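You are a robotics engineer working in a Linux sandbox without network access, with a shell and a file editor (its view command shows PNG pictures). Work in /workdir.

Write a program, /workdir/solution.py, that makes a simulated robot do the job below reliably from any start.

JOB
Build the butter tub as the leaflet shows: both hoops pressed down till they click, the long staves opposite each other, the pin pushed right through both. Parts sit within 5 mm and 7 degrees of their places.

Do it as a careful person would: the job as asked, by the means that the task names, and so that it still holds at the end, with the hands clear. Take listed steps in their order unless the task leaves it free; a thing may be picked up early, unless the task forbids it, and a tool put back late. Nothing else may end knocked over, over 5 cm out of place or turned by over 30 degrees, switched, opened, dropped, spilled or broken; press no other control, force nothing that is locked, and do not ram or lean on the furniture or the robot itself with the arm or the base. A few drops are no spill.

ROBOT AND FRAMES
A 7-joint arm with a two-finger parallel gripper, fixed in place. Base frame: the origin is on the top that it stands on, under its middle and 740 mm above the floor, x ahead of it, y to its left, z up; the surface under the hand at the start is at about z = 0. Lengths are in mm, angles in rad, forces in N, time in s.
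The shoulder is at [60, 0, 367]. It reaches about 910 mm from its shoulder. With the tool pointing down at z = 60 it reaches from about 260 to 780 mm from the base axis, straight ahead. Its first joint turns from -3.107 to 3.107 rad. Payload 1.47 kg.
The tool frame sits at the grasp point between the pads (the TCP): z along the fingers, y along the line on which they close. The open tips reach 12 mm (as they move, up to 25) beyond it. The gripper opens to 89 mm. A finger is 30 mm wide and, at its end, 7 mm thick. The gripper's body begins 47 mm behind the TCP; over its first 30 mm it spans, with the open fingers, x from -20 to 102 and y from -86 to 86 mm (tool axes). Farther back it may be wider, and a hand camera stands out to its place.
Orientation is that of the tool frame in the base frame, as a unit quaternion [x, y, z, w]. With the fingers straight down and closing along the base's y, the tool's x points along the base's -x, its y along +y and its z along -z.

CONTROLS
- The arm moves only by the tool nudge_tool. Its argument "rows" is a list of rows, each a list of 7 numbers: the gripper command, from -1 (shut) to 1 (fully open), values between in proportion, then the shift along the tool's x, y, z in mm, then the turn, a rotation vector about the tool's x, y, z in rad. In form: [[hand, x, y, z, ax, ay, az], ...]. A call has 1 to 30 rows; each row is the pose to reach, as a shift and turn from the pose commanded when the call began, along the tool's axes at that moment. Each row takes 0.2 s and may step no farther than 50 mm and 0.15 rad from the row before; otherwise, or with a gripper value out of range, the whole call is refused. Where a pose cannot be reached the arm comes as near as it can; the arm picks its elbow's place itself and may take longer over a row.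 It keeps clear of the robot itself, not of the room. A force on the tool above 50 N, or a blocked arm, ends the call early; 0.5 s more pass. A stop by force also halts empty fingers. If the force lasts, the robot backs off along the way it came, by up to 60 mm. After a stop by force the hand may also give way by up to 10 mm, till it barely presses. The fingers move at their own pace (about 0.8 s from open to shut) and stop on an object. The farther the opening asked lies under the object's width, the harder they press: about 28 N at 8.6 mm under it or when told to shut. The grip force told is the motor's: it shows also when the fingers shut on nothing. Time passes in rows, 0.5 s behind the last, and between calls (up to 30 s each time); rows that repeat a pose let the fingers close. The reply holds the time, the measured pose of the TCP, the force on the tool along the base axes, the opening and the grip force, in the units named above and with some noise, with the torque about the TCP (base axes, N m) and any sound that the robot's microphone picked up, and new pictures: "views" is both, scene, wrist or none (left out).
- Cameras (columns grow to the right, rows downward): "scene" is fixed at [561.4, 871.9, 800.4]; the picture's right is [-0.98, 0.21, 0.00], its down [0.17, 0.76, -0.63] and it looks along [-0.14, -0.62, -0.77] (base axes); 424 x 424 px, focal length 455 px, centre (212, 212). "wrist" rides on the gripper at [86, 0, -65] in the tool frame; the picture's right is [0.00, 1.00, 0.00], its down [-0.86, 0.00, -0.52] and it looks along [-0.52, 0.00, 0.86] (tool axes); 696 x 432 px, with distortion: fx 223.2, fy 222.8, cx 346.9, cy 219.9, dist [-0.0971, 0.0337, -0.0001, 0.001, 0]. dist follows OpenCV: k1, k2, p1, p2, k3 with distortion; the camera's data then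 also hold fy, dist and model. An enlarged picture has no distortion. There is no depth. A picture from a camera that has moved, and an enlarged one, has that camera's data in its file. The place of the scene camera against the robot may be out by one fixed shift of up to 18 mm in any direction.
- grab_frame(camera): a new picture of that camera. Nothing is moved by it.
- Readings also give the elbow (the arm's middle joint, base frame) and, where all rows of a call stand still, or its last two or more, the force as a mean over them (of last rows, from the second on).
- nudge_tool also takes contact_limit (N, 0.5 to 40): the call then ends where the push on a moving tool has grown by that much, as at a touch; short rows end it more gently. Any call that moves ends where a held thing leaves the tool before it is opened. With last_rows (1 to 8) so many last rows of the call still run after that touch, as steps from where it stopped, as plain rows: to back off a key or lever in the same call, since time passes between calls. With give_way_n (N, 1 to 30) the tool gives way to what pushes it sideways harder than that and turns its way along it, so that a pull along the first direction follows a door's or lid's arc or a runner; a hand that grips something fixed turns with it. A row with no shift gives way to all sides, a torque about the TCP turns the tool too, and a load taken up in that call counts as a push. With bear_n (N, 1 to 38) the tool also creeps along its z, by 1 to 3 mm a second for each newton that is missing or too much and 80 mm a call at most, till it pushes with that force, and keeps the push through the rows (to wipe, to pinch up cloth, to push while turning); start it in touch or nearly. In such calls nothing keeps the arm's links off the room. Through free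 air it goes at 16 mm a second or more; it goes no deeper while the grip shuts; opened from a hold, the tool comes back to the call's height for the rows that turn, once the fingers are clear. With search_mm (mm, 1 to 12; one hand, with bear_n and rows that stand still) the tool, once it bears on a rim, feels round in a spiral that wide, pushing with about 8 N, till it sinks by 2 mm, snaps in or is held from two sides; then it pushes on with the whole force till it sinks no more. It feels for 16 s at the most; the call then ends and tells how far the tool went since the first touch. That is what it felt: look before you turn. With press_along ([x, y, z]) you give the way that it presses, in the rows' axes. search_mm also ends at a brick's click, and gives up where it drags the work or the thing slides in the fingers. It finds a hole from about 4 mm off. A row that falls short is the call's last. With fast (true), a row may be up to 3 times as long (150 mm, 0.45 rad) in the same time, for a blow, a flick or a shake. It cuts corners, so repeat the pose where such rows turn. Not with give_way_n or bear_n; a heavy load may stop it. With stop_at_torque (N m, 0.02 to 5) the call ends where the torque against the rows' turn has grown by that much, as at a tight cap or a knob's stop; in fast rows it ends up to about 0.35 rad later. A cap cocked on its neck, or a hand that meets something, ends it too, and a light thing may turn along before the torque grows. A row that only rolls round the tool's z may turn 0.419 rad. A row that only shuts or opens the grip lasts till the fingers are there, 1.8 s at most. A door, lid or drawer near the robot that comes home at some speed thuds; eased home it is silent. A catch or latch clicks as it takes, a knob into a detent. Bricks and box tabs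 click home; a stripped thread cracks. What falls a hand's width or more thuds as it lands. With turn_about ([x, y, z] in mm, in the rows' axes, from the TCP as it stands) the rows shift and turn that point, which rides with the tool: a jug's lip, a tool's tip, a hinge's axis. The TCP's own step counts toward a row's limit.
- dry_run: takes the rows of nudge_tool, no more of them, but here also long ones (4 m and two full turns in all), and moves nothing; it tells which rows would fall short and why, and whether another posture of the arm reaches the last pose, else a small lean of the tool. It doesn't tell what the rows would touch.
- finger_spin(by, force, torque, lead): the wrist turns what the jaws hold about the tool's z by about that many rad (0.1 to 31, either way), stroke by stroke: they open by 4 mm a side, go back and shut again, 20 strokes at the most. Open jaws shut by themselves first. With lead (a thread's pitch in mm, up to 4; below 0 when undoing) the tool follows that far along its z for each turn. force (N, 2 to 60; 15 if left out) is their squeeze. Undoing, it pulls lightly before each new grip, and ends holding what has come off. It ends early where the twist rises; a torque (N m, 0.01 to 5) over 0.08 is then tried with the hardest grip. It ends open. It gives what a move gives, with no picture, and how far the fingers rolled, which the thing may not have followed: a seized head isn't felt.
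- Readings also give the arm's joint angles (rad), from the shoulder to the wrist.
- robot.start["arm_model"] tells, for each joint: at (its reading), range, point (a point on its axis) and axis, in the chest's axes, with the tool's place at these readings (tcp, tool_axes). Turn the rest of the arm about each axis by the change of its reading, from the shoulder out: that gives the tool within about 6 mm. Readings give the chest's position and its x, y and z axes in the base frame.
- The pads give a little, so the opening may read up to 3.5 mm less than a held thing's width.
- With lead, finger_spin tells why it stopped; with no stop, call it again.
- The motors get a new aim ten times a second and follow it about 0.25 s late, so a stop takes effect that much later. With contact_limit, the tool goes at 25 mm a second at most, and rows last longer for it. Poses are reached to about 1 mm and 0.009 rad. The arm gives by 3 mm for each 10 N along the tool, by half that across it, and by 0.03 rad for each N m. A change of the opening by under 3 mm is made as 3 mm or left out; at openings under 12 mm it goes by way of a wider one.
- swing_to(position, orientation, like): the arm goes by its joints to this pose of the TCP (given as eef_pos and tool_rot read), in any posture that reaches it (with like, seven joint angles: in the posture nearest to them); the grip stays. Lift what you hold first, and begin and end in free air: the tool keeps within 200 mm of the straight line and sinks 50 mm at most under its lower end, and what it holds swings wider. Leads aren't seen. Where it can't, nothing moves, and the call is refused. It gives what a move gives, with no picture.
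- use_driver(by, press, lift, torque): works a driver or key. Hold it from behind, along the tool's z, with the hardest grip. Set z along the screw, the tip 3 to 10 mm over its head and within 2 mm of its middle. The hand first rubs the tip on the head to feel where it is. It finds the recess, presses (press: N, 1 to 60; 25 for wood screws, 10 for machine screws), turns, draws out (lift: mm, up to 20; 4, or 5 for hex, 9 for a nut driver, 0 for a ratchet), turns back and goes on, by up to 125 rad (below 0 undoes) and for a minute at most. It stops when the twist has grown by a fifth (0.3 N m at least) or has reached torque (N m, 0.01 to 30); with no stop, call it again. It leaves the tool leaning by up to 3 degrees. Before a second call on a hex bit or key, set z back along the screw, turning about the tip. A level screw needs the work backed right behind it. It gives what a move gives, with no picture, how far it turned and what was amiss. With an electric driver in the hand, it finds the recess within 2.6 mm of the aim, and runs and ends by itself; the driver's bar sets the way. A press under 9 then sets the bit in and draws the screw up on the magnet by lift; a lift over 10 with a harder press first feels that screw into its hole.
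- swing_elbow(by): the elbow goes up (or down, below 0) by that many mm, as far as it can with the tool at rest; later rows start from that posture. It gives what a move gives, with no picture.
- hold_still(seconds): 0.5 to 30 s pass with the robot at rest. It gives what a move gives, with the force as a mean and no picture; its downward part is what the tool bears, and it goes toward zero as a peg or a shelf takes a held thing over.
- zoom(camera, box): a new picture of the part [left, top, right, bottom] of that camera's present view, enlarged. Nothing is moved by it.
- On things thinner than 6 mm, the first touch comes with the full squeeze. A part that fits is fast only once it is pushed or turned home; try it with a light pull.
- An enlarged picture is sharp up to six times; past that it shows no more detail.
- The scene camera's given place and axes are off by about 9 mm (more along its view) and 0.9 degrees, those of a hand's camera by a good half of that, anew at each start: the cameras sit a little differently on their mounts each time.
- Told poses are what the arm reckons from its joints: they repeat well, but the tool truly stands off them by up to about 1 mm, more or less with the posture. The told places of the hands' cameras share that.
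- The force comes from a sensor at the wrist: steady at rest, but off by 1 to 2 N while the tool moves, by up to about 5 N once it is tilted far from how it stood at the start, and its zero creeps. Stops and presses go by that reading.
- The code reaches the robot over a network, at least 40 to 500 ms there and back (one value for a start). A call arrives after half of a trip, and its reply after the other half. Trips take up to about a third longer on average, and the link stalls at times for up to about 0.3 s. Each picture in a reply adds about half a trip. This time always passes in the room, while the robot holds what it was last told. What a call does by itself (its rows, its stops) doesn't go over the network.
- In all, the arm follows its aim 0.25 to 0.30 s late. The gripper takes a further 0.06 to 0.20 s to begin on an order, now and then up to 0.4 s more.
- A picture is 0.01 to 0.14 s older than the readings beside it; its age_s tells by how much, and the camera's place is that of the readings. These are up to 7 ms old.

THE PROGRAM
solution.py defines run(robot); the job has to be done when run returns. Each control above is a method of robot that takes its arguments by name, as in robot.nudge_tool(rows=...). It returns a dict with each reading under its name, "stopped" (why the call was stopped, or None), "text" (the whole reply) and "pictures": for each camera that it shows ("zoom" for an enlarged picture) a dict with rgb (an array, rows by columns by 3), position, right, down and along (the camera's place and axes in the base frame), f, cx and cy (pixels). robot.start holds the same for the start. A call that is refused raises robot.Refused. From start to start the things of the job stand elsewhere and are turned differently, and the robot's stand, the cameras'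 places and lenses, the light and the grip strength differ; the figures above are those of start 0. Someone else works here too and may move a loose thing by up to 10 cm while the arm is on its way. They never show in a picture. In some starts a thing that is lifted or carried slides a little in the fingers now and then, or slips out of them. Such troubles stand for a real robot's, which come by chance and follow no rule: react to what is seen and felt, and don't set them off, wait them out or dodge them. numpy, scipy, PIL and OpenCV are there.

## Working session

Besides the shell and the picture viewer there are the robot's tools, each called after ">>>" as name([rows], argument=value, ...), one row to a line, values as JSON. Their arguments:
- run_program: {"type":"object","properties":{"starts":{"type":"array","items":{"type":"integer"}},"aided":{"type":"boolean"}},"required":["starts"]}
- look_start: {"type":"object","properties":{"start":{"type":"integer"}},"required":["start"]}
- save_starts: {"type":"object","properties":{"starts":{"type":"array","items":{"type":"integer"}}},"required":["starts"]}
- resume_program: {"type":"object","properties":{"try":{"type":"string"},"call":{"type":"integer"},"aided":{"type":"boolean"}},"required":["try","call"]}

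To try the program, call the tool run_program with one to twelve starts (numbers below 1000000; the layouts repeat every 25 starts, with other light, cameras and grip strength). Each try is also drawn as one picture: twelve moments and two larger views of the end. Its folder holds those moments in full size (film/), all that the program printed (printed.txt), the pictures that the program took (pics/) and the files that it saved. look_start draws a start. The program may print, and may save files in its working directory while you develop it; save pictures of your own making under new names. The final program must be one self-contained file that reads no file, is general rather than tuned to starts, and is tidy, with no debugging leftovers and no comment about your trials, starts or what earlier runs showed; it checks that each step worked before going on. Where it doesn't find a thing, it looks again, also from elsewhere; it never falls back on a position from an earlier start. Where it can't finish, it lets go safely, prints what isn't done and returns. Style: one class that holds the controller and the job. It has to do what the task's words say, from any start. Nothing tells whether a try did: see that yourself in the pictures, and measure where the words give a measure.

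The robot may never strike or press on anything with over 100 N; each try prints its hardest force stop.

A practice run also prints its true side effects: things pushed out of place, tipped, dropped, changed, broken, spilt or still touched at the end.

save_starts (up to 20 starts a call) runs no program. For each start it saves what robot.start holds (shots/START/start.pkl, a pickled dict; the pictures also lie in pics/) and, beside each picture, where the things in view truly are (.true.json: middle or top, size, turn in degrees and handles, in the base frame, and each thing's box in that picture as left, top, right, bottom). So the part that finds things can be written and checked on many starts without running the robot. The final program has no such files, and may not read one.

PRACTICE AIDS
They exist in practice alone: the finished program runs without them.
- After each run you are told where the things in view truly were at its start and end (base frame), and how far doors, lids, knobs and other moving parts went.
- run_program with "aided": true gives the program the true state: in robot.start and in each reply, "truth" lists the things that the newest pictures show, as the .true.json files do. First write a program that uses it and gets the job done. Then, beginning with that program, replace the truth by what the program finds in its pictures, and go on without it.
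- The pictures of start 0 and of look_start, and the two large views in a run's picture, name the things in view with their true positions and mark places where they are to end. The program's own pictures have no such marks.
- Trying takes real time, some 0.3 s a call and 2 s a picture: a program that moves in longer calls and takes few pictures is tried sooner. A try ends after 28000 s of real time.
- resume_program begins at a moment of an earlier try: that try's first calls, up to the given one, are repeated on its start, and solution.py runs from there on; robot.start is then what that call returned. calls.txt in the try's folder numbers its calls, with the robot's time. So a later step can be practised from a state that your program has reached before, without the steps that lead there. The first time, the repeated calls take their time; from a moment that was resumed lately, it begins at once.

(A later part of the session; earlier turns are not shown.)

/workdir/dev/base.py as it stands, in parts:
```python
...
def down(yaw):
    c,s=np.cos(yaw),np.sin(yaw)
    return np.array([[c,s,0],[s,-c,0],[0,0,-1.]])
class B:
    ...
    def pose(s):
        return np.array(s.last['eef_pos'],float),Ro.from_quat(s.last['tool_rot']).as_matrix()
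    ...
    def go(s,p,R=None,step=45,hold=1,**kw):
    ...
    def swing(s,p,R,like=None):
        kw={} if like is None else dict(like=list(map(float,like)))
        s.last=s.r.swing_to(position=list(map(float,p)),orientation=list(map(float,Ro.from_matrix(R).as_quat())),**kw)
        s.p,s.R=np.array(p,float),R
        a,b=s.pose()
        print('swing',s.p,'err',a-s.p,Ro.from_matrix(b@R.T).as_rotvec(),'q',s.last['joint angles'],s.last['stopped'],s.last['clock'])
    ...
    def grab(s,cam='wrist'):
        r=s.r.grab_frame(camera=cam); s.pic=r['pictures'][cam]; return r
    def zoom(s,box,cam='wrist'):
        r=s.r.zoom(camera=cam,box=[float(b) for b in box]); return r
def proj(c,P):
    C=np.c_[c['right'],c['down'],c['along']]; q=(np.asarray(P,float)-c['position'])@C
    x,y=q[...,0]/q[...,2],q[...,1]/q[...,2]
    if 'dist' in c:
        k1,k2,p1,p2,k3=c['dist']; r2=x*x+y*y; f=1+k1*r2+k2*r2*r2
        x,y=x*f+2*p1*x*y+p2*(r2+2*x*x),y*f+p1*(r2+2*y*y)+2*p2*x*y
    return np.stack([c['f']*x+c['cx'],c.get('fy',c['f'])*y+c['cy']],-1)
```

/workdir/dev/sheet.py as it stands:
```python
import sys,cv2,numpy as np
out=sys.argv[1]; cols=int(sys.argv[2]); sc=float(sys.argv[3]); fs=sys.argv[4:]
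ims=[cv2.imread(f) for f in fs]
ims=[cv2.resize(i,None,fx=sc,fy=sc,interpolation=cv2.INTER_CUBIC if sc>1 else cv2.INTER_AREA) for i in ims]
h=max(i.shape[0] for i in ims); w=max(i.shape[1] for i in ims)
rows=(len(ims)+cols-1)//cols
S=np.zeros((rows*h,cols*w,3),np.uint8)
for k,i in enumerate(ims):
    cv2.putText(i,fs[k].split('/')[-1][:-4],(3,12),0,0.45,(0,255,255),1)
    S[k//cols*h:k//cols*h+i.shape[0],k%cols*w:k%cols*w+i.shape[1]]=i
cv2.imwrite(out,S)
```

View /workdir/dev/a.png

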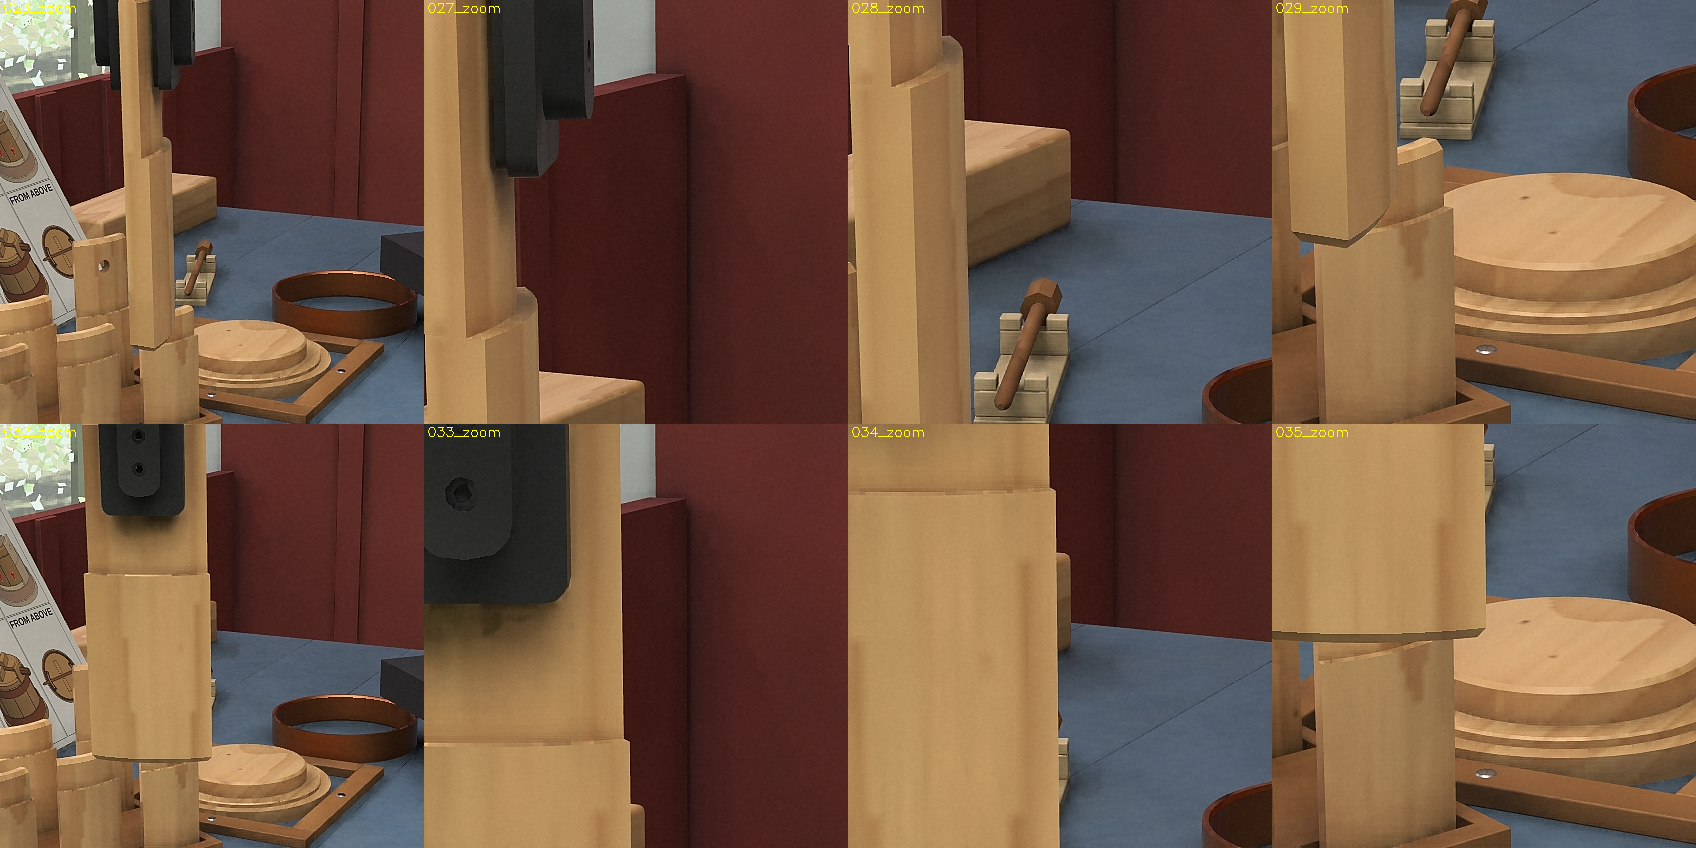

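View /workdir/dev/b.png

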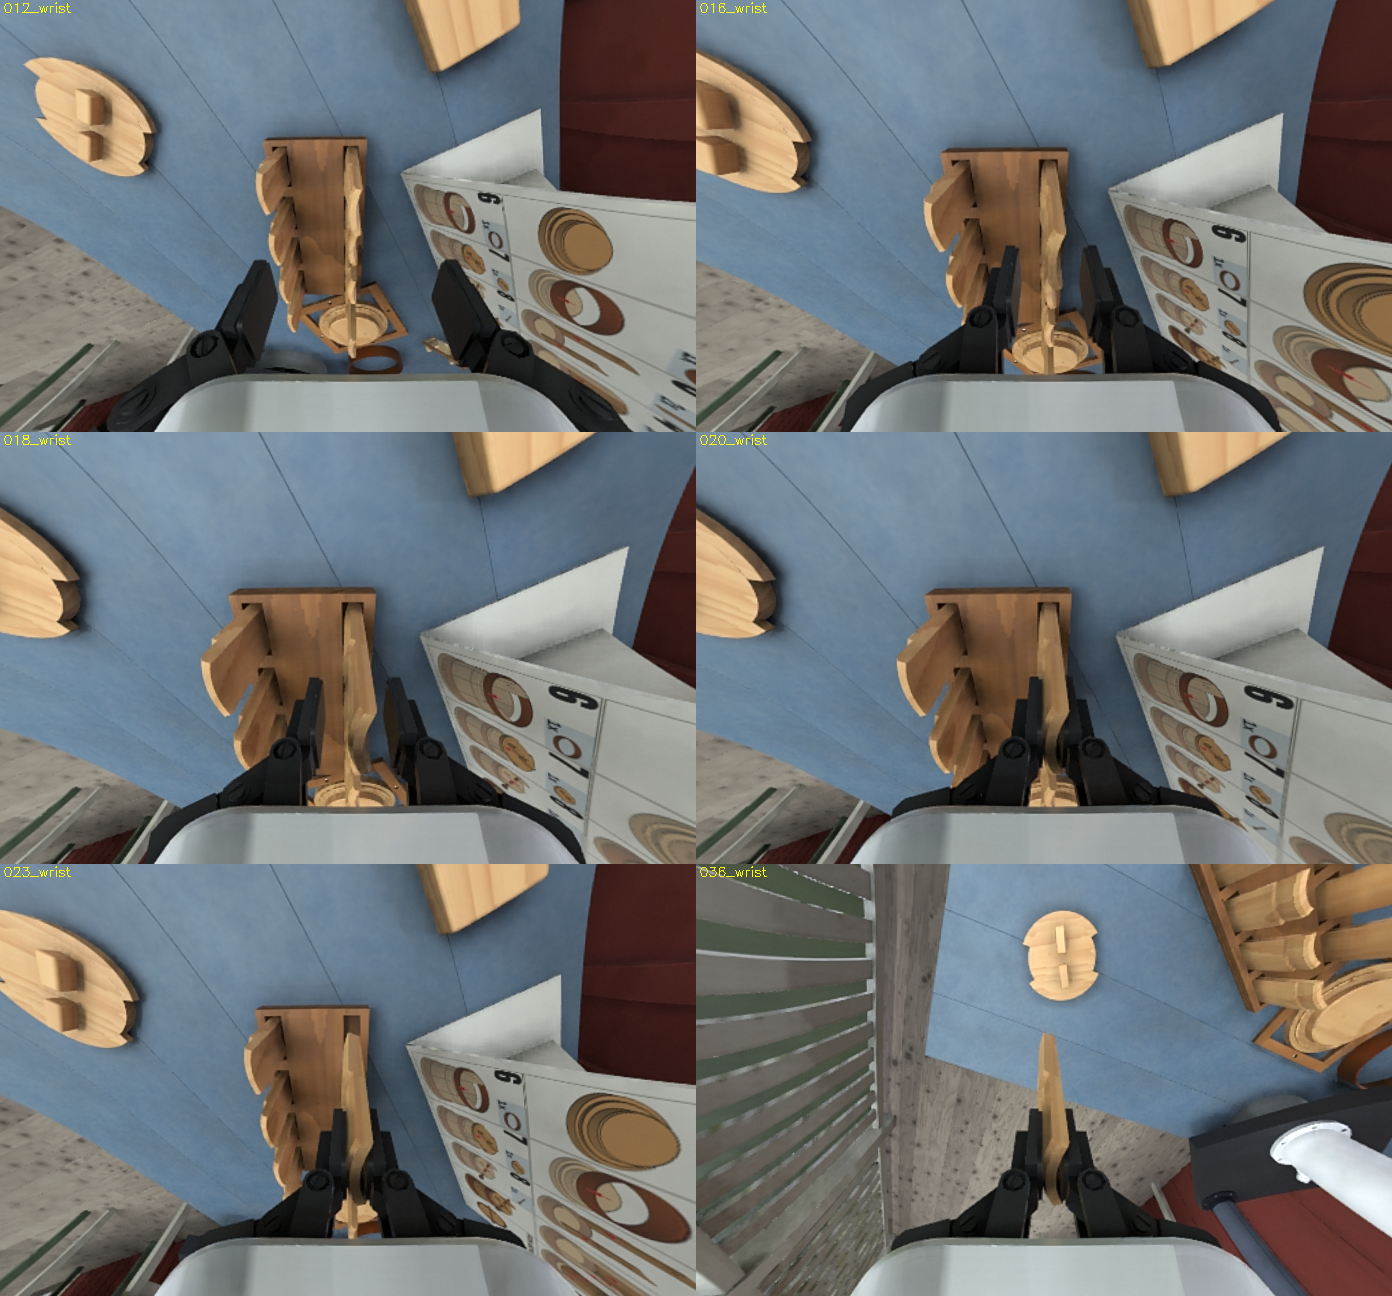

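```bash
cd /workdir; cat >> dev/base.py <<'E'
def wrap(a): return (a+np.pi)%(2*np.pi)-np.pi
def like(p,R):
    phi=np.arctan2(p[1],p[0]-60); psi=np.arctan2(R[1,0],R[0,0])
    return [phi,0,0,2.0,0,1.1,float(np.clip(wrap(phi-psi),-3,3))]
CAMP=np.array([86,0,-65.5]); CAMA=np.array([-.517,0,.856])
def aim(P,az,lean,dist):
    """tool pose whose camera looks at P from azimuth az, lean from vertical"""
    R=down(az)@Ro.from_rotvec([0,-(lean-np.arcsin(.517)),0]).as_matrix()
    return np.asarray(P,float)-R@(CAMP+CAMA*dist),R
def shot(b,P,half,tag):
    u=proj(cam_of(b),P); f=223.2*half/np.linalg.norm(np.asarray(P)-cam_of(b)['position'])
    r=b.zoom([u[0]-f*1.61,u[1]-f,u[0]+f*1.61,u[1]+f]); b.shots.append(dict(tag=tag,pic=r['pictures']['zoom'],p=b.last['eef_pos'],q=b.last['tool_rot'],j=b.last['joint angles'],o=b.last['opening']))
def cam_of(b):
    p,R=b.pose()
    return dict(position=p+R@CAMP,right=R[:,1],down=R@[-.856,0,-.517],along=R@CAMA,f=223.2,cx=346.9,cy=219.9,dist=[-0.0971, 0.0337, -0.0001, 0.001, 0])
E
cat > solution.py <<'E'
import sys; sys.path.insert(0,'/workdir/dev')
from base import *
def run(robot):
    b=B(robot)
    def view(P,az,lean,dist,half,tag):
        p,R=aim(P,np.radians(az),np.radians(lean),dist)
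        up=np.array([p[0],p[1],max(p[2],300)])
        try:
            if b.p[2]<295: b.go([b.p[0],b.p[1],300])
            b.swing(up,R,like(p,R)); b.go(p,hold=3)
            shot(b,P,half,tag)
        except robot.Refused as e: print('refused',tag,az,lean,e)
    # layout 10
    c=[270,-70,18]
    for az,lean,d in ((0,31,260),(90,31,260),(-90,31,260),(0,5,240),(-60,5,240),(-90,55,230),(-45,60,200)): view(c,az,lean,d,95,'bottom')
    c=[182,-260,14]
    for az,lean,d in ((-60,5,220),(-20,35,220),(-90,45,220)): view(c,az,lean,d,85,'wide')
    c=[191,-462,10]
    for az,lean,d in ((-70,5,220),(20,35,220),(-150,45,220)): view(c,az,lean,d,85,'narrow')
    c=[462,-257,22]
    for az,lean,d in ((-143,5,220),(37,20,220),(-143,50,220)): view(c,az,lean,d,75,'pin')
    c=[285,489,17]
    for az,lean,d in ((68,5,220),(158,35,220),(-22,35,220),(158,65,200),(100,65,200)): view(c,az,lean,d,75,'lid')
    pickle.dump(b.shots,open('/workdir/dev/set10.pkl','wb'))
E
```

```text
(no output)
```

>>> run_program(starts=[10])

```text
start 10: the program ran to its end; ended at 125 s after 72 calls; force stops 0; side effects: none; picture: runs/007_start10/film.png
truly, at the start (base frame, mm): long stave middle [306.0, 323.0, 77.0], turned -90.0 degrees; short stave middle [216.0, 324.0, 58.0], turned -90.0 degrees; short stave middle [215.0, 254.0, 58.0], turned -90.0 degrees; short stave middle [215.0, 184.0, 58.0], turned -90.0 degrees; long stave middle [304.0, 113.0, 77.0], turned -90.0 degrees; short stave middle [215.0, 114.0, 58.0], turned -90.0 degrees; short stave middle [305.0, 253.0, 58.0], turned -90.0 degrees; short stave middle [305.0, 183.0, 58.0], turned -90.0 degrees; tub lid middle [285.0, 489.0, 17.0], turned 68.0 degrees; locking pin middle [462.0, -257.0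, 22.0], turned -53.0 degrees; wide hoop middle [182.0, -260.0, 14.0], turned -85.0 degrees; narrow hoop middle [191.0, -462.0, 10.0], turned -95.0 degrees; pin rest middle [460.0, -255.0, 12.0], turned -53.0 degrees; juniper billet middle [590.0, -450.0, 28.0], turned -92.0 degrees; tub bottom middle [270.0, -70.0, 15.0], turned -90.0 degrees; tub leaflet middle [548.0, 74.0, 133.0], turned -93.0 degrees
truly, at the end (base frame, mm): long stave middle [306.0, 323.0, 77.0], turned -90.0 degrees; short stave middle [216.0, 324.0, 58.0], turned -90.0 degrees; short stave middle [215.0, 254.0, 58.0], turned -90.0 degrees; short stave middle [215.0, 184.0, 58.0], turned -90.0 degrees; short stave middle [305.0, 253.0, 58.0], turned -90.0 degrees; short stave middle [305.0, 183.0, 58.0], turned -90.0 degrees; tub lid middle [285.0, 489.0, 17.0], turned 68.0 degrees; locking pin middle [462.0, -257.0, 22.0], turned -53.0 degrees; wide hoop middle [182.0, -260.0, 14.0], turned -85.0 degrees; narrow hoop middle [191.0, -462.0, 10.0], turned -95.0 degrees; stave stand middle [260.0, 219.0, 11.0], turned -90.0 degrees; juniper billet middle [590.0, 450.0, 20.0], turned -87.0 degrees
 300.   ] err [-65.545  18.872  -2.6  ] [ 0.043 -0.19   2.59 ] q [1.166, 0.157, 0.04, 1.965, -0.023, 0.918, -0.991] the arm was blocked (hand on something outside); the commanded pose is now the measured one 118.7
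go [318.345 475.528 137.668] err [-64.545  23.072 156.432] [ 0.04  -0.209  2.593] F [-0.3, -0.2, -0.4] q [1.164, 0.164, 0.044, 1.969, -0.024, 0.892, -0.991] stopped in row 2: the arm was blocked (hand on something outside); the commanded pose is now the measured one 119.8
clock: 119.8
eef_pos: [253.8, 498.6, 294.1]
tool_rot: [0.447, 0.892, 0.058, 0.001]
wrist_force: [-0.3, -0.2, -0.4]
moment: [0.03, -0.06, 0.01]
opening: 88.8
grip_force: 0.0
joint angles: [1.164, 0.164, 0.044, 1.969, -0.024, 0.892, -0.991]
elbow: [97.0, 93.0, 647.1]
joints allow a turn about the tool's z of: [4.014, -2.094]
the wrist leant on something, up to 40 N
chest position: [-0.0, -0.0, 367.0]
chest axes: [[1.0, 0.0, 0.0001], [0.0, 1.0, 0.0001], [-0.0001, -0.0001, 1.0]]
hardest press of base, trunk or arm so far: 55 N
stops so far: 3
stopped in row 2: the arm was blocked (hand on something outside); the commanded pose is now the measured one
go [253.8 498.6 300. ] err [-0.3 -1.2 -1.6] [-0.001  0.003  0.   ] F [-0.3, -0.3, -0.5] q [1.162, 0.157, 0.044, 1.963, -0.024, 0.908, -0.991] None 121.5
swing [216.988 516.479 300.   ] err [ 38.412 -21.379  -1.5  ] [ 0.466  0.441 -0.486] q [1.162, 0.157, 0.044, 1.963, -0.038, 0.915, -0.995] the arm was blocked (hand on something outside); the commanded pose is now the measured one 122.6
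go [216.988 516.479  95.068] err [ 39.712 -18.279 201.732] [ 0.481  0.439 -0.492] F [-0.2, -0.2, -0.5] q [1.161, 0.161, 0.044, 1.967, -0.042, 0.894, -0.983] stopped in row 2: the arm was blocked (hand on something outside); the commanded pose is now the measured one 123.7
clock: 123.7
eef_pos: [256.7, 498.2, 296.8]
tool_rot: [0.447, 0.892, 0.061, 0.006]
wrist_force: [-0.2, -0.2, -0.5]
moment: [0.05, -0.03, 0.0]
opening: 88.8
grip_force: 0.0
joint angles: [1.161, 0.161, 0.044, 1.967, -0.042, 0.894, -0.983]
elbow: [97.0, 92.0, 647.8]
joints allow a turn about the tool's z of: [4.014, -2.094]
the wrist leant on something, up to 54 N
chest position: [-0.0, 0.1, 367.0]
chest axes: [[1.0, 0.0, 0.0], [0.0, 1.0, 0.0], [0.0, 0.0, 1.0]]
hardest press of base, trunk or arm so far: 55 N
stops so far: 5
stopped in row 2: the arm was blocked (hand on something outside); the commanded pose is now the measured one
refused lid 100 65 it found no way there; nothing moved
```

```bash
cd /workdir; grep -E "^(go|swing|refused)" runs/007_start10/printed.txt | cut -c1-200; f=(runs/007_start10/pics/*zoom.png); python3 dev/sheet.py dev/a.png 3 0.8 ${f[@]}
```

```text
go [ 462.  -266.5  300. ] err [ 0.2 -0.5 -0.3] [-0.    -0.    -0.002] F [-0.2, 0.1, -0.1] q [-0.901, 0.075, 0.321, 2.037, -0.028, 1.035, 2.578] None 1.1
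swing [318.06 -70.   300.  ] err [0.14 0.2  0.  ] [0.004 0.002 0.002] q [-0.087, -0.717, -0.161, 2.721, -0.113, 1.136, -0.164] None 5.2
go [318.06 -70.   175.17] err [-0.46 -0.3   0.53] [ 0.     0.002 -0.002] F [-0.2, -0.2, 0.0] q [-0.094, -0.426, -0.206, 2.937, -0.143, 0.627, -0.164] None 7.2
go [318.06 -70.   300.  ] err [-0.56  0.6   0.1 ] [0. 0. 0.] F [-0.4, -0.2, 0.2] q [-0.091, -0.723, -0.155, 2.724, -0.112, 1.136, -0.161] None 9.3
swing [270.   -21.94 300.  ] err [-0.2   0.34 -0.1 ] [0.002 0.001 0.   ] q [-0.08, -0.984, -0.021, 2.852, -0.016, 1.276, -1.658] None 12.0
go [270.   -21.94 175.17] err [-0.7  -0.26  0.03] [ 0.002  0.001 -0.003] F [-0.2, -0.3, 0.2] q [-0.075, -0.721, -0.049, 3.119, -0.042, 0.745, -1.649] None 14.0
go [270.   -21.94 300.  ] err [ 0.   -0.16 -0.1 ] [ 0.002  0.001 -0.003] F [0.1, -0.3, -0.1] q [-0.073, -0.983, -0.03, 2.852, -0.023, 1.274, -1.653] None 16.1
refused bottom -90 31 it found no way there; nothing moved
refused bottom 0 5 it found no way there; nothing moved
swing [256.277 -46.231 300.   ] err [-0.477 -0.169 -0.3  ] [-0.001 -0.002 -0.   ] q [0.572, -1.381, -0.211, 3.023, -0.668, 1.513, 1.627] None 21.3
go [256.277 -46.231 160.408] err [ 1.823  1.231 48.492] [0.002 0.003 0.   ] F [-0.2, -0.4, 0.9] q [1.269, -2.028, -1.014, 3.164, -1.436, 2.293, 2.094] None 23.0
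go [256.277 -46.231 300.   ] err [ 1.823  1.131 47.9  ] [-0.002  0.005 -0.001] F [-0.1, -0.1, 0.7] q [1.497, -1.597, -0.464, 2.773, -0.89, 2.227, 2.176] None 25.3
swing [ 270.    -153.257  300.   ] err [-0.1   -0.443  0.1  ] [-0.002  0.004  0.004] q [-1.04, -0.447, 0.157, 2.529, 0.321, 1.403, 0.552] None 29.1
go [ 270.    -153.257  124.827] err [ 0.2    0.557 -0.327] [-0.001  0.005  0.004] F [0.1, 0.0, -1.3] q [-0.986, -0.003, 0.178, 2.728, 0.407, 0.771, 0.417] None 31.4
go [ 270.    -153.257  300.   ] err [-0.2    0.157  0.6  ] [-0.003 -0.003 -0.001] F [-0.1, 0.0, -0.9] q [-1.031, -0.452, 0.15, 2.534, 0.321, 1.401, 0.55] None 33.6
swing [ 316.86 -116.86  300.  ] err [ 0.44 -0.34 -0.2 ] [0.001 0.003 0.002] q [-0.255, -0.192, -0.262, 2.307, 0.084, 1.51, 0.257] None 35.5
go [ 316.86  -116.86   102.164] err [-0.26  -0.04  -0.064] [0.    0.001 0.002] F [-0.5, 0.0, -0.9] q [-0.258, 0.257, -0.246, 2.484, 0.241, 0.916, 0.075] None 38.0
go [ 316.86 -116.86  300.  ] err [-0.56 -0.04 -0.1 ] [0.    0.001 0.002] F [-0.3, -0.2, -1.1] q [-0.25, -0.199, -0.267, 2.313, 0.084, 1.506, 0.26] None 40.5
refused wide -60 5 it found no way there; nothing moved
swing [ 215.795 -272.3    300.   ] err [-0.595  0.1   -0.5  ] [ 0.    -0.001  0.003] q [-0.579, -0.51, -0.405, 2.55, -0.255, 1.138, -0.469] None 42.6
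go [ 215.795 -272.3    134.668] err [ 0.205  0.1   -0.068] [-0.001  0.002  0.001] F [-0.2, -0.2, -0.4] q [-0.52, -0.066, -0.531, 2.759, -0.164, 0.496, -0.553] None 44.8
go [ 215.795 -272.3    300.   ] err [-0.295  0.1    0.2  ] [-0.001  0.002  0.003] F [-0.4, -0.1, -0.3] q [-0.562, -0.517, -0.419, 2.55, -0.264, 1.14, -0.461] None 47.1
swing [ 182.    -316.371  300.   ] err [ 0.1   -0.229 -0.2  ] [0.    0.001 0.   ] q [-1.279, -0.222, 0.026, 2.325, 0.082, 1.269, 0.283] None 48.9
go [ 182.    -316.371  126.59 ] err [-0.1   -0.029 -0.29 ] [-0.001  0.003  0.   ] F [-0.1, -0.2, -0.9] q [-1.239, 0.138, -0.002, 2.517, 0.117, 0.721, 0.236] None 51.1
go [ 182.    -316.371  300.   ] err [-0.4    0.671 -0.2  ] [-0.001  0.003  0.   ] F [-0.3, -0.1, -1.0] q [-1.281, -0.225, 0.028, 2.33, 0.084, 1.269, 0.283] None 53.4
swing [ 181.017 -434.571  300.   ] err [-0.017 -0.329 -0.1  ] [ 0.004  0.002 -0.002] q [-0.667, -0.342, -0.668, 2.576, -0.393, 0.41, 0.195] None 55.4
go [ 181.017 -434.571  132.484] err [-0.217  0.671  0.016] [-0.002 -0.001  0.001] F [-0.3, -0.4, 0.9] q [-1.7, 0.283, 0.496, 2.642, 0.522, -0.243, -0.567] None 58.6
go [ 181.017 -434.571  300.   ] err [-0.217  0.171  0.2  ] [-0.001 -0.001 -0.   ] F [-0.3, -0.5, 0.8] q [-1.504, -0.284, 0.209, 2.59, 0.237, 0.382, -0.267] None 60.9
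swing [ 224.795 -449.7    300.   ] err [ 0.205 -0.     0.   ] [-0.002 -0.001 -0.001] q [-1.312, 0.059, 0.126, 2.053, -0.089, 1.033, -1.491] None 63.3
go [ 224.795 -449.7    130.668] err [-0.595  0.3    0.532] [-0.002 -0.001 -0.001] F [-0.3, -0.1, -0.4] q [-1.274, 0.358, 0.072, 2.208, -0.169, 0.583, -1.412] None 65.5
go [ 224.795 -449.7    300.   ] err [0.205 0.5   0.3  ] [-0.002 -0.001 -0.001] F [-0.1, -0.3, -0.1] q [-1.264, 0.056, 0.075, 2.056, -0.084, 1.031, -1.494] None 67.8
swing [ 142.181 -490.186  300.   ] err [-0.281 -0.414  0.   ] [-0.003  0.001  0.002] q [-1.506, 0.192, 0.007, 1.878, 0.234, 1.187, 1.018] None 71.6
go [ 142.181 -490.186  122.59 ] err [-0.081  0.286 -0.39 ] [-0.003  0.001  0.002] F [-0.1, 0.0, -0.4] q [-1.541, 0.476, 0.068, 2.033, 0.276, 0.752, 0.92] None 73.9
go [ 142.181 -490.186  300.   ] err [-0.181 -0.114  0.2  ] [-0.003  0.001  0.002] F [-0.1, -0.1, -0.1] q [-1.546, 0.19, 0.052, 1.878, 0.223, 1.187, 1.025] None 76.1
swing [ 485.311 -239.434  300.   ] err [ 0.189 -0.066  0.1  ] [-0.004  0.002 -0.002] q [-0.257, 0.276, -0.091, 1.784, -0.363, 1.361, 2.278] None 78.6
go [ 485.311 -239.434  144.484] err [0.189 0.434 0.116] [-0.001  0.001 -0.002] F [-0.5, -0.2, 0.6] q [-0.253, 0.506, -0.117, 1.923, -0.387, 1.005, 2.395] None 80.9
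go [ 485.311 -239.434  300.   ] err [-0.011 -0.166 -0.1  ] [ 0.001 -0.001 -0.002] F [-0.5, -0.3, 0.1] q [-0.222, 0.276, -0.133, 1.785, -0.351, 1.356, 2.269] None 83.1
swing [ 464.801 -254.889  300.   ] err [-0.201 -0.511  0.5  ] [ 0.001  0.005 -0.003] q [-0.595, 0.021, -0.044, 2.115, 0.227, 0.965, -1.407] None 88.3
go [ 464.801 -254.889  147.865] err [-0.101  0.389 -0.165] [-0.002  0.001  0.   ] F [-0.2, 0.0, -0.3] q [-0.592, 0.297, -0.016, 2.258, 0.36, 0.553, -1.557] None 90.5
go [ 464.801 -254.889  300.   ] err [0.099 0.289 0.   ] [-0.002  0.001 -0.002] F [-0.3, 0.0, -0.5] q [-0.576, 0.016, -0.059, 2.124, 0.227, 0.956, -1.407] None 92.8
swing [ 409.314 -296.701  300.   ] err [-0.214  0.401 -0.4  ] [-0.    -0.001  0.004] q [-0.651, -0.028, -0.19, 2.185, 0.389, 0.991, 1.435] None 97.0
go [ 409.314 -296.701  129.249] err [-0.414  0.501 -0.249] [-0.    -0.001  0.004] F [-0.3, -0.2, -0.7] q [-0.553, 0.326, -0.244, 2.288, 0.742, 0.621, 1.08] None 99.2
go [ 409.314 -296.701  300.   ] err [-0.214 -0.099  0.1  ] [-0.002 -0.002  0.002] F [-0.4, -0.1, -0.8] q [-0.501, -0.03, -0.34, 2.183, 0.384, 0.991, 1.44] None 101.5
swing [274.066 461.937 300.   ] err [ 0.934 -0.637 -0.2  ] [0.001 0.004 0.002] q [1.012, -0.084, 0.12, 2.398, 0.099, 0.374, -0.136] None 105.1
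go [274.066 461.937 139.484] err [ 0.334 -0.737 -0.084] [0.001 0.004 0.002] F [0.0, -0.1, -1.2] q [1.025, 0.34, 0.117, 2.47, 0.075, -0.12, -0.14] None 108.2
go [274.066 461.937 300.   ] err [0.334 0.063 0.6  ] [0.001 0.004 0.002] F [-0.1, -0.1, -1.0] q [0.984, -0.084, 0.15, 2.396, 0.101, 0.375, -0.136] None 110.4
swing [251.655 502.472 300.   ] err [ 3.845 -6.072 -2.4  ] [ 0.146  0.019 -0.376] q [1.187, 0.157, 0.016, 1.967, -0.026, 0.904, -1.161] the arm was blocked (hand on something outside); the commanded p
go [251.655 502.472 137.668] err [ 5.245 18.228 -1.068] [ 0.148  0.019 -0.379] F [-0.1, -0.4, -0.3] q [1.176, 0.494, 0.038, 2.004, -0.072, 0.531, -1.107] None 114.9
go [251.655 502.472 300.   ] err [ 3.945 -5.872 -2.7  ] [ 0.148  0.019 -0.379] F [0.0, 0.0, 0.1] q [1.159, 0.157, 0.044, 1.969, -0.031, 0.901, -1.154] None 117.1
swing [318.345 475.528 300.   ] err [-65.545  18.872  -2.6  ] [ 0.043 -0.19   2.59 ] q [1.166, 0.157, 0.04, 1.965, -0.023, 0.918, -0.991] the arm was blocked (hand on something outside); the commanded
go [318.345 475.528 137.668] err [-64.545  23.072 156.432] [ 0.04  -0.209  2.593] F [-0.3, -0.2, -0.4] q [1.164, 0.164, 0.044, 1.969, -0.024, 0.892, -0.991] stopped in row 2: the arm was blocked (hand
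go [253.8 498.6 300. ] err [-0.3 -1.2 -1.6] [-0.001  0.003  0.   ] F [-0.3, -0.3, -0.5] q [1.162, 0.157, 0.044, 1.963, -0.024, 0.908, -0.991] None 121.5
swing [216.988 516.479 300.   ] err [ 38.412 -21.379  -1.5  ] [ 0.466  0.441 -0.486] q [1.162, 0.157, 0.044, 1.963, -0.038, 0.915, -0.995] the arm was blocked (hand on something outside); the commande
go [216.988 516.479  95.068] err [ 39.712 -18.279 201.732] [ 0.481  0.439 -0.492] F [-0.2, -0.2, -0.5] q [1.161, 0.161, 0.044, 1.967, -0.042, 0.894, -0.983] stopped in row 2: the arm was blocked (hand
refused lid 100 65 it found no way there; nothing moved
```

View /workdir/dev/a.png

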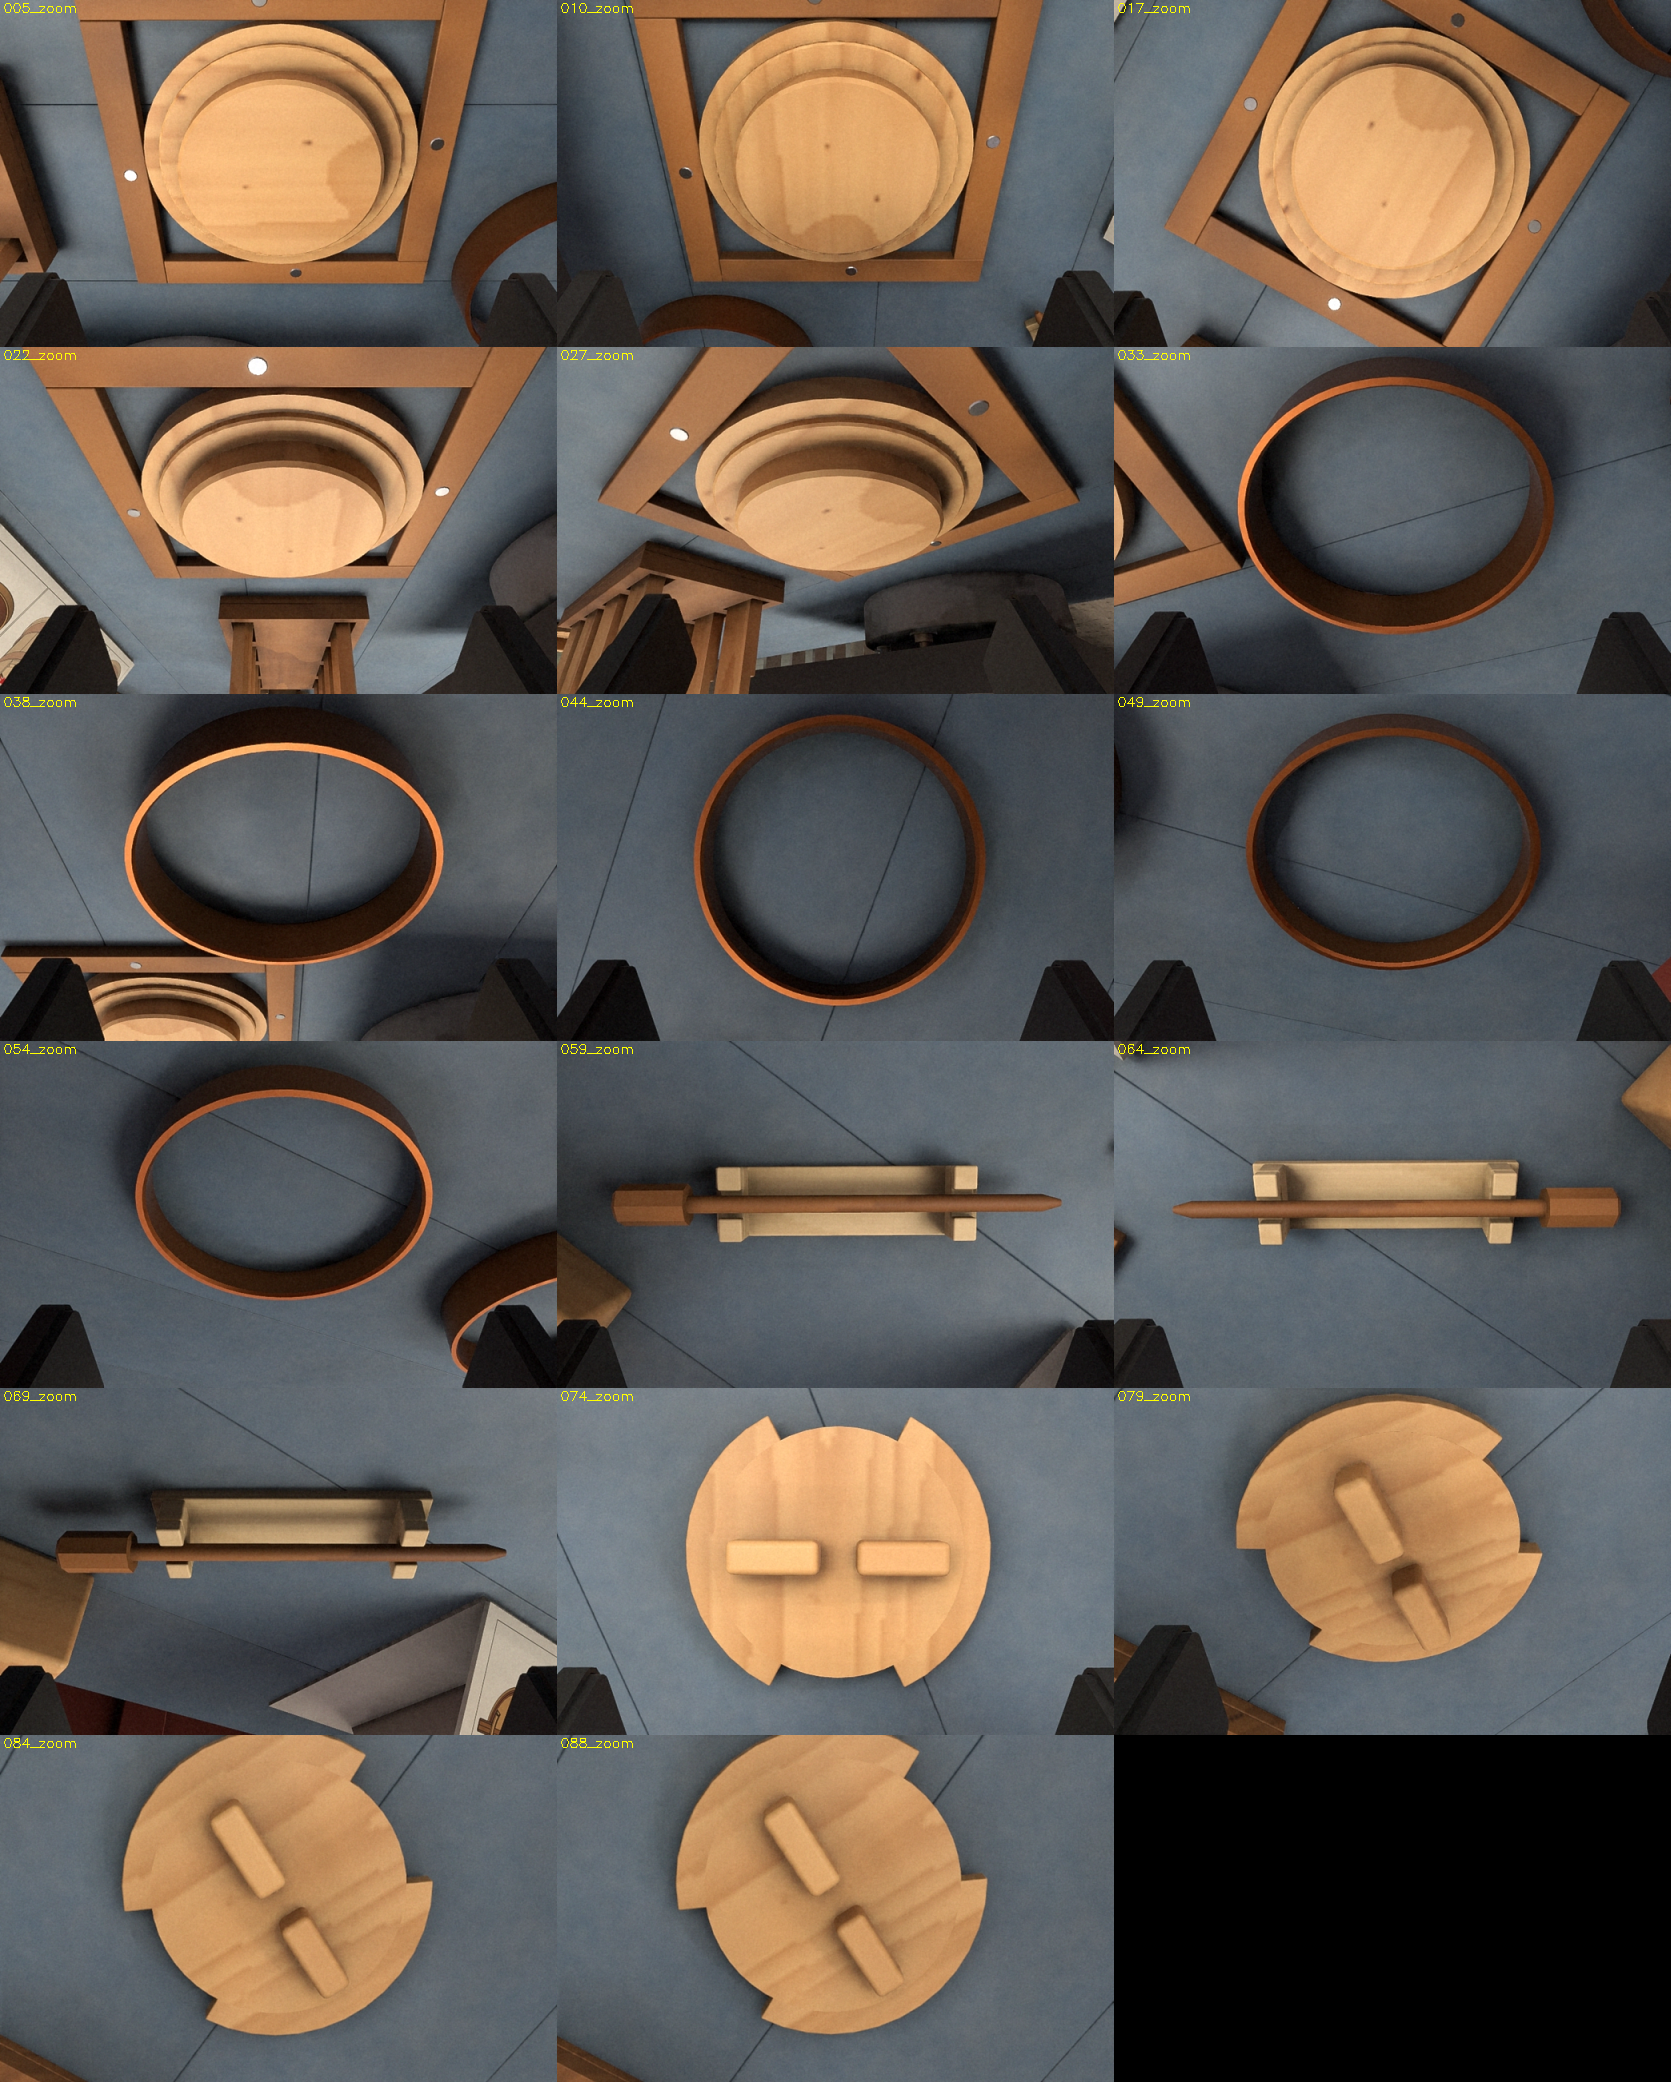

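View /workdir/runs/007_start10/film.png

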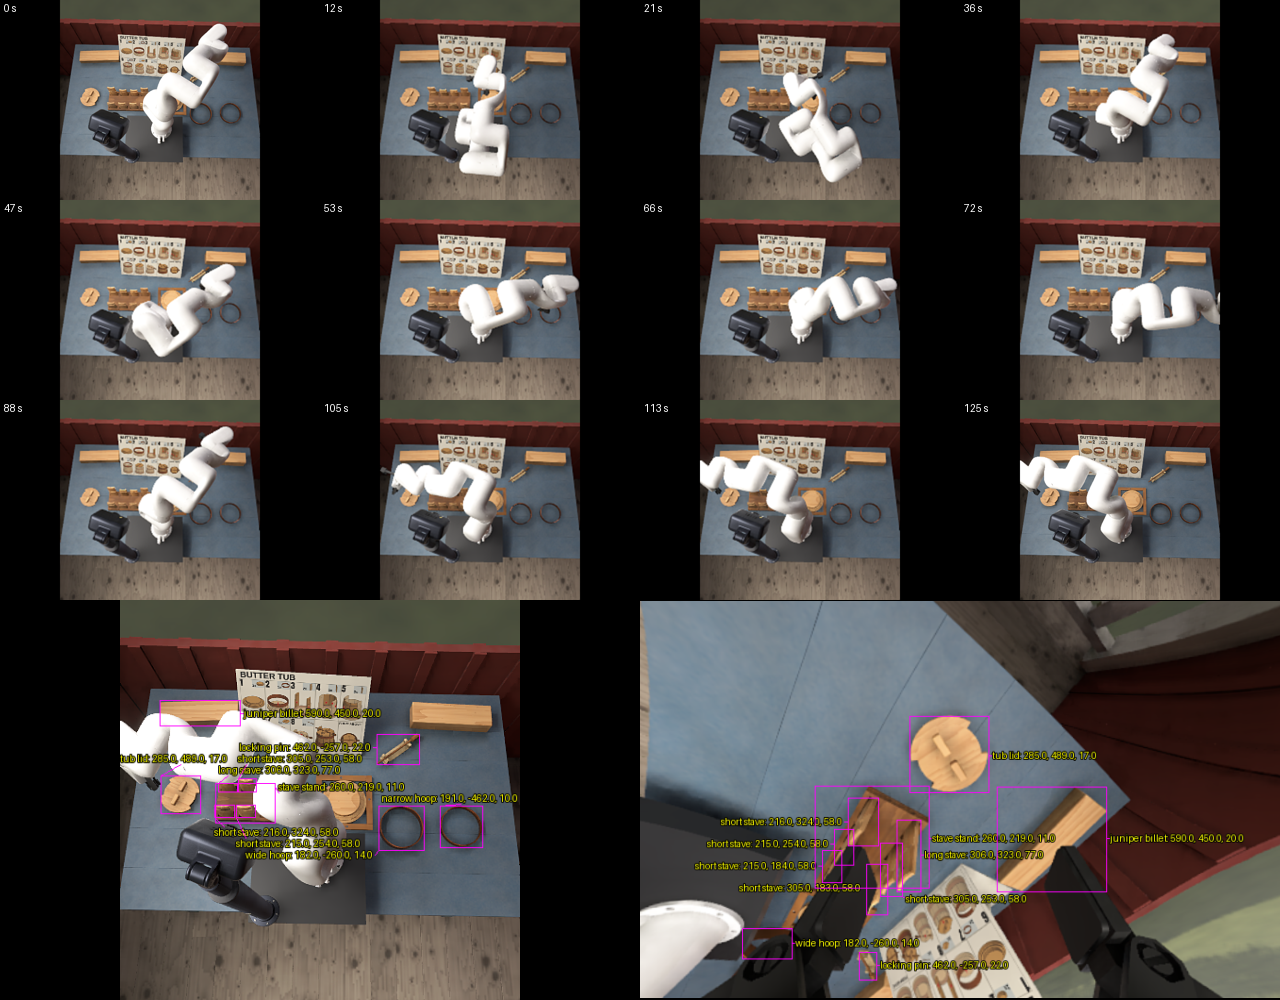

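```bash
cd /workdir; ls runs/007_start10/film; sed -n 60,90p runs/007_start10/printed.txt | cut -c1-160 | grep -iE "leant|press|stop"; python3 - <<'E'
import pickle,cv2,numpy as np
ims=[pickle.load(open(f'shots/{s}/start.pkl','rb'))['pictures']['wrist']['rgb'][:,:,::-1] for s in (1,13,15,6,22,8)]
cv2.imwrite('dev/a.png',np.vstack([np.hstack(ims[i:i+2]) for i in (0,2,4)]))
E
```

```text
00_0s.png
01_12s.png
02_21s.png
03_36s.png
04_47s.png
05_53s.png
06_66s.png
07_72s.png
08_88s.png
09_105s.png
10_113s.png
11_125s.png
the wrist leant on something, up to 40 N
hardest press of base, trunk or arm so far: 55 N
stops so far: 3
stopped in row 2: the arm was blocked (hand on something outside); the commanded pose is now the measured one
the wrist leant on something, up to 54 N
hardest press of base, trunk or arm so far: 55 N
stops so far: 5
stopped in row 2: the arm was blocked (hand on something outside); the commanded pose is now the measured one
```

View /workdir/dev/a.png

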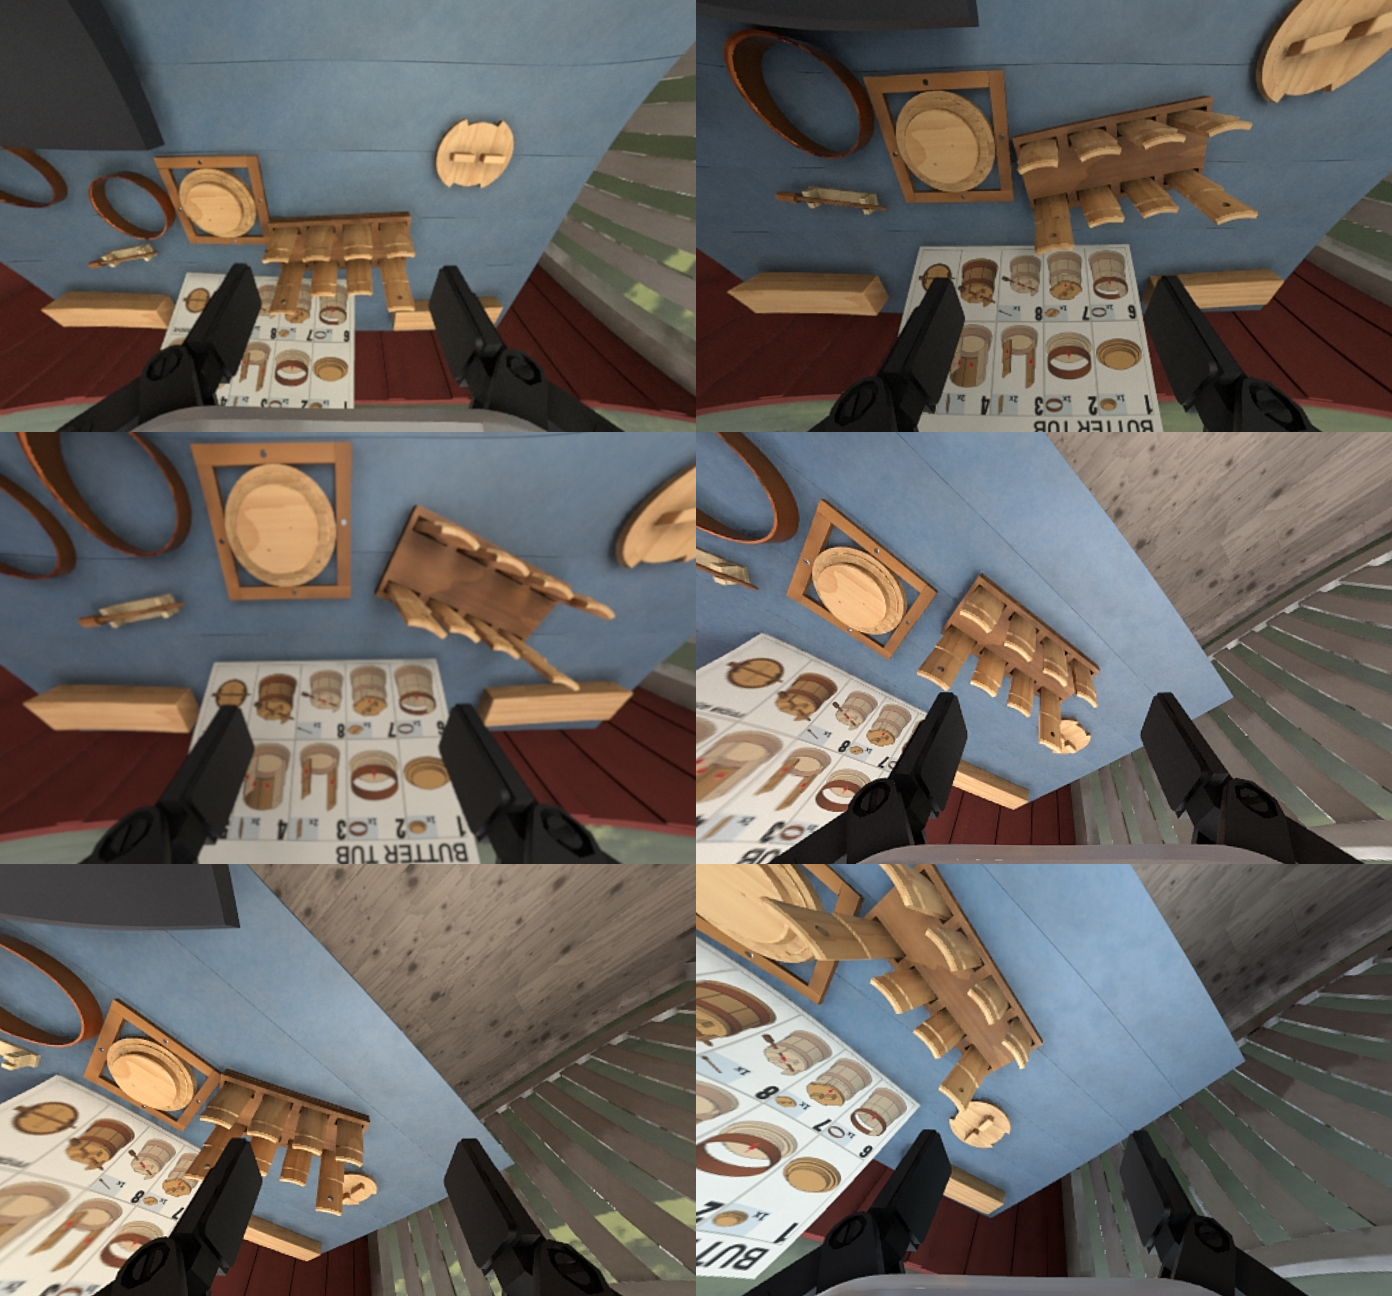

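```bash
cd /workdir; cat > solution.py <<'E'
import sys; sys.path.insert(0,'/workdir/dev')
from base import *
def run(robot):
    b=B(robot)
    for az in (80,30,-60):
        a=np.radians(az)
        R=down(a)@Ro.from_rotvec([0,np.radians(115),0]).as_matrix()
        p=np.array([60+380*np.cos(a*.5),380*np.sin(a*.5),520])
        try:
            b.swing(p,R); b.grab(); b.grab('scene')
        except robot.Refused as e: print(e)
E
python3 dev/sheet.py dev/b.png 3 1.3 runs/007_start10/film/09* runs/007_start10/film/1*
```

```text
(no output)
```

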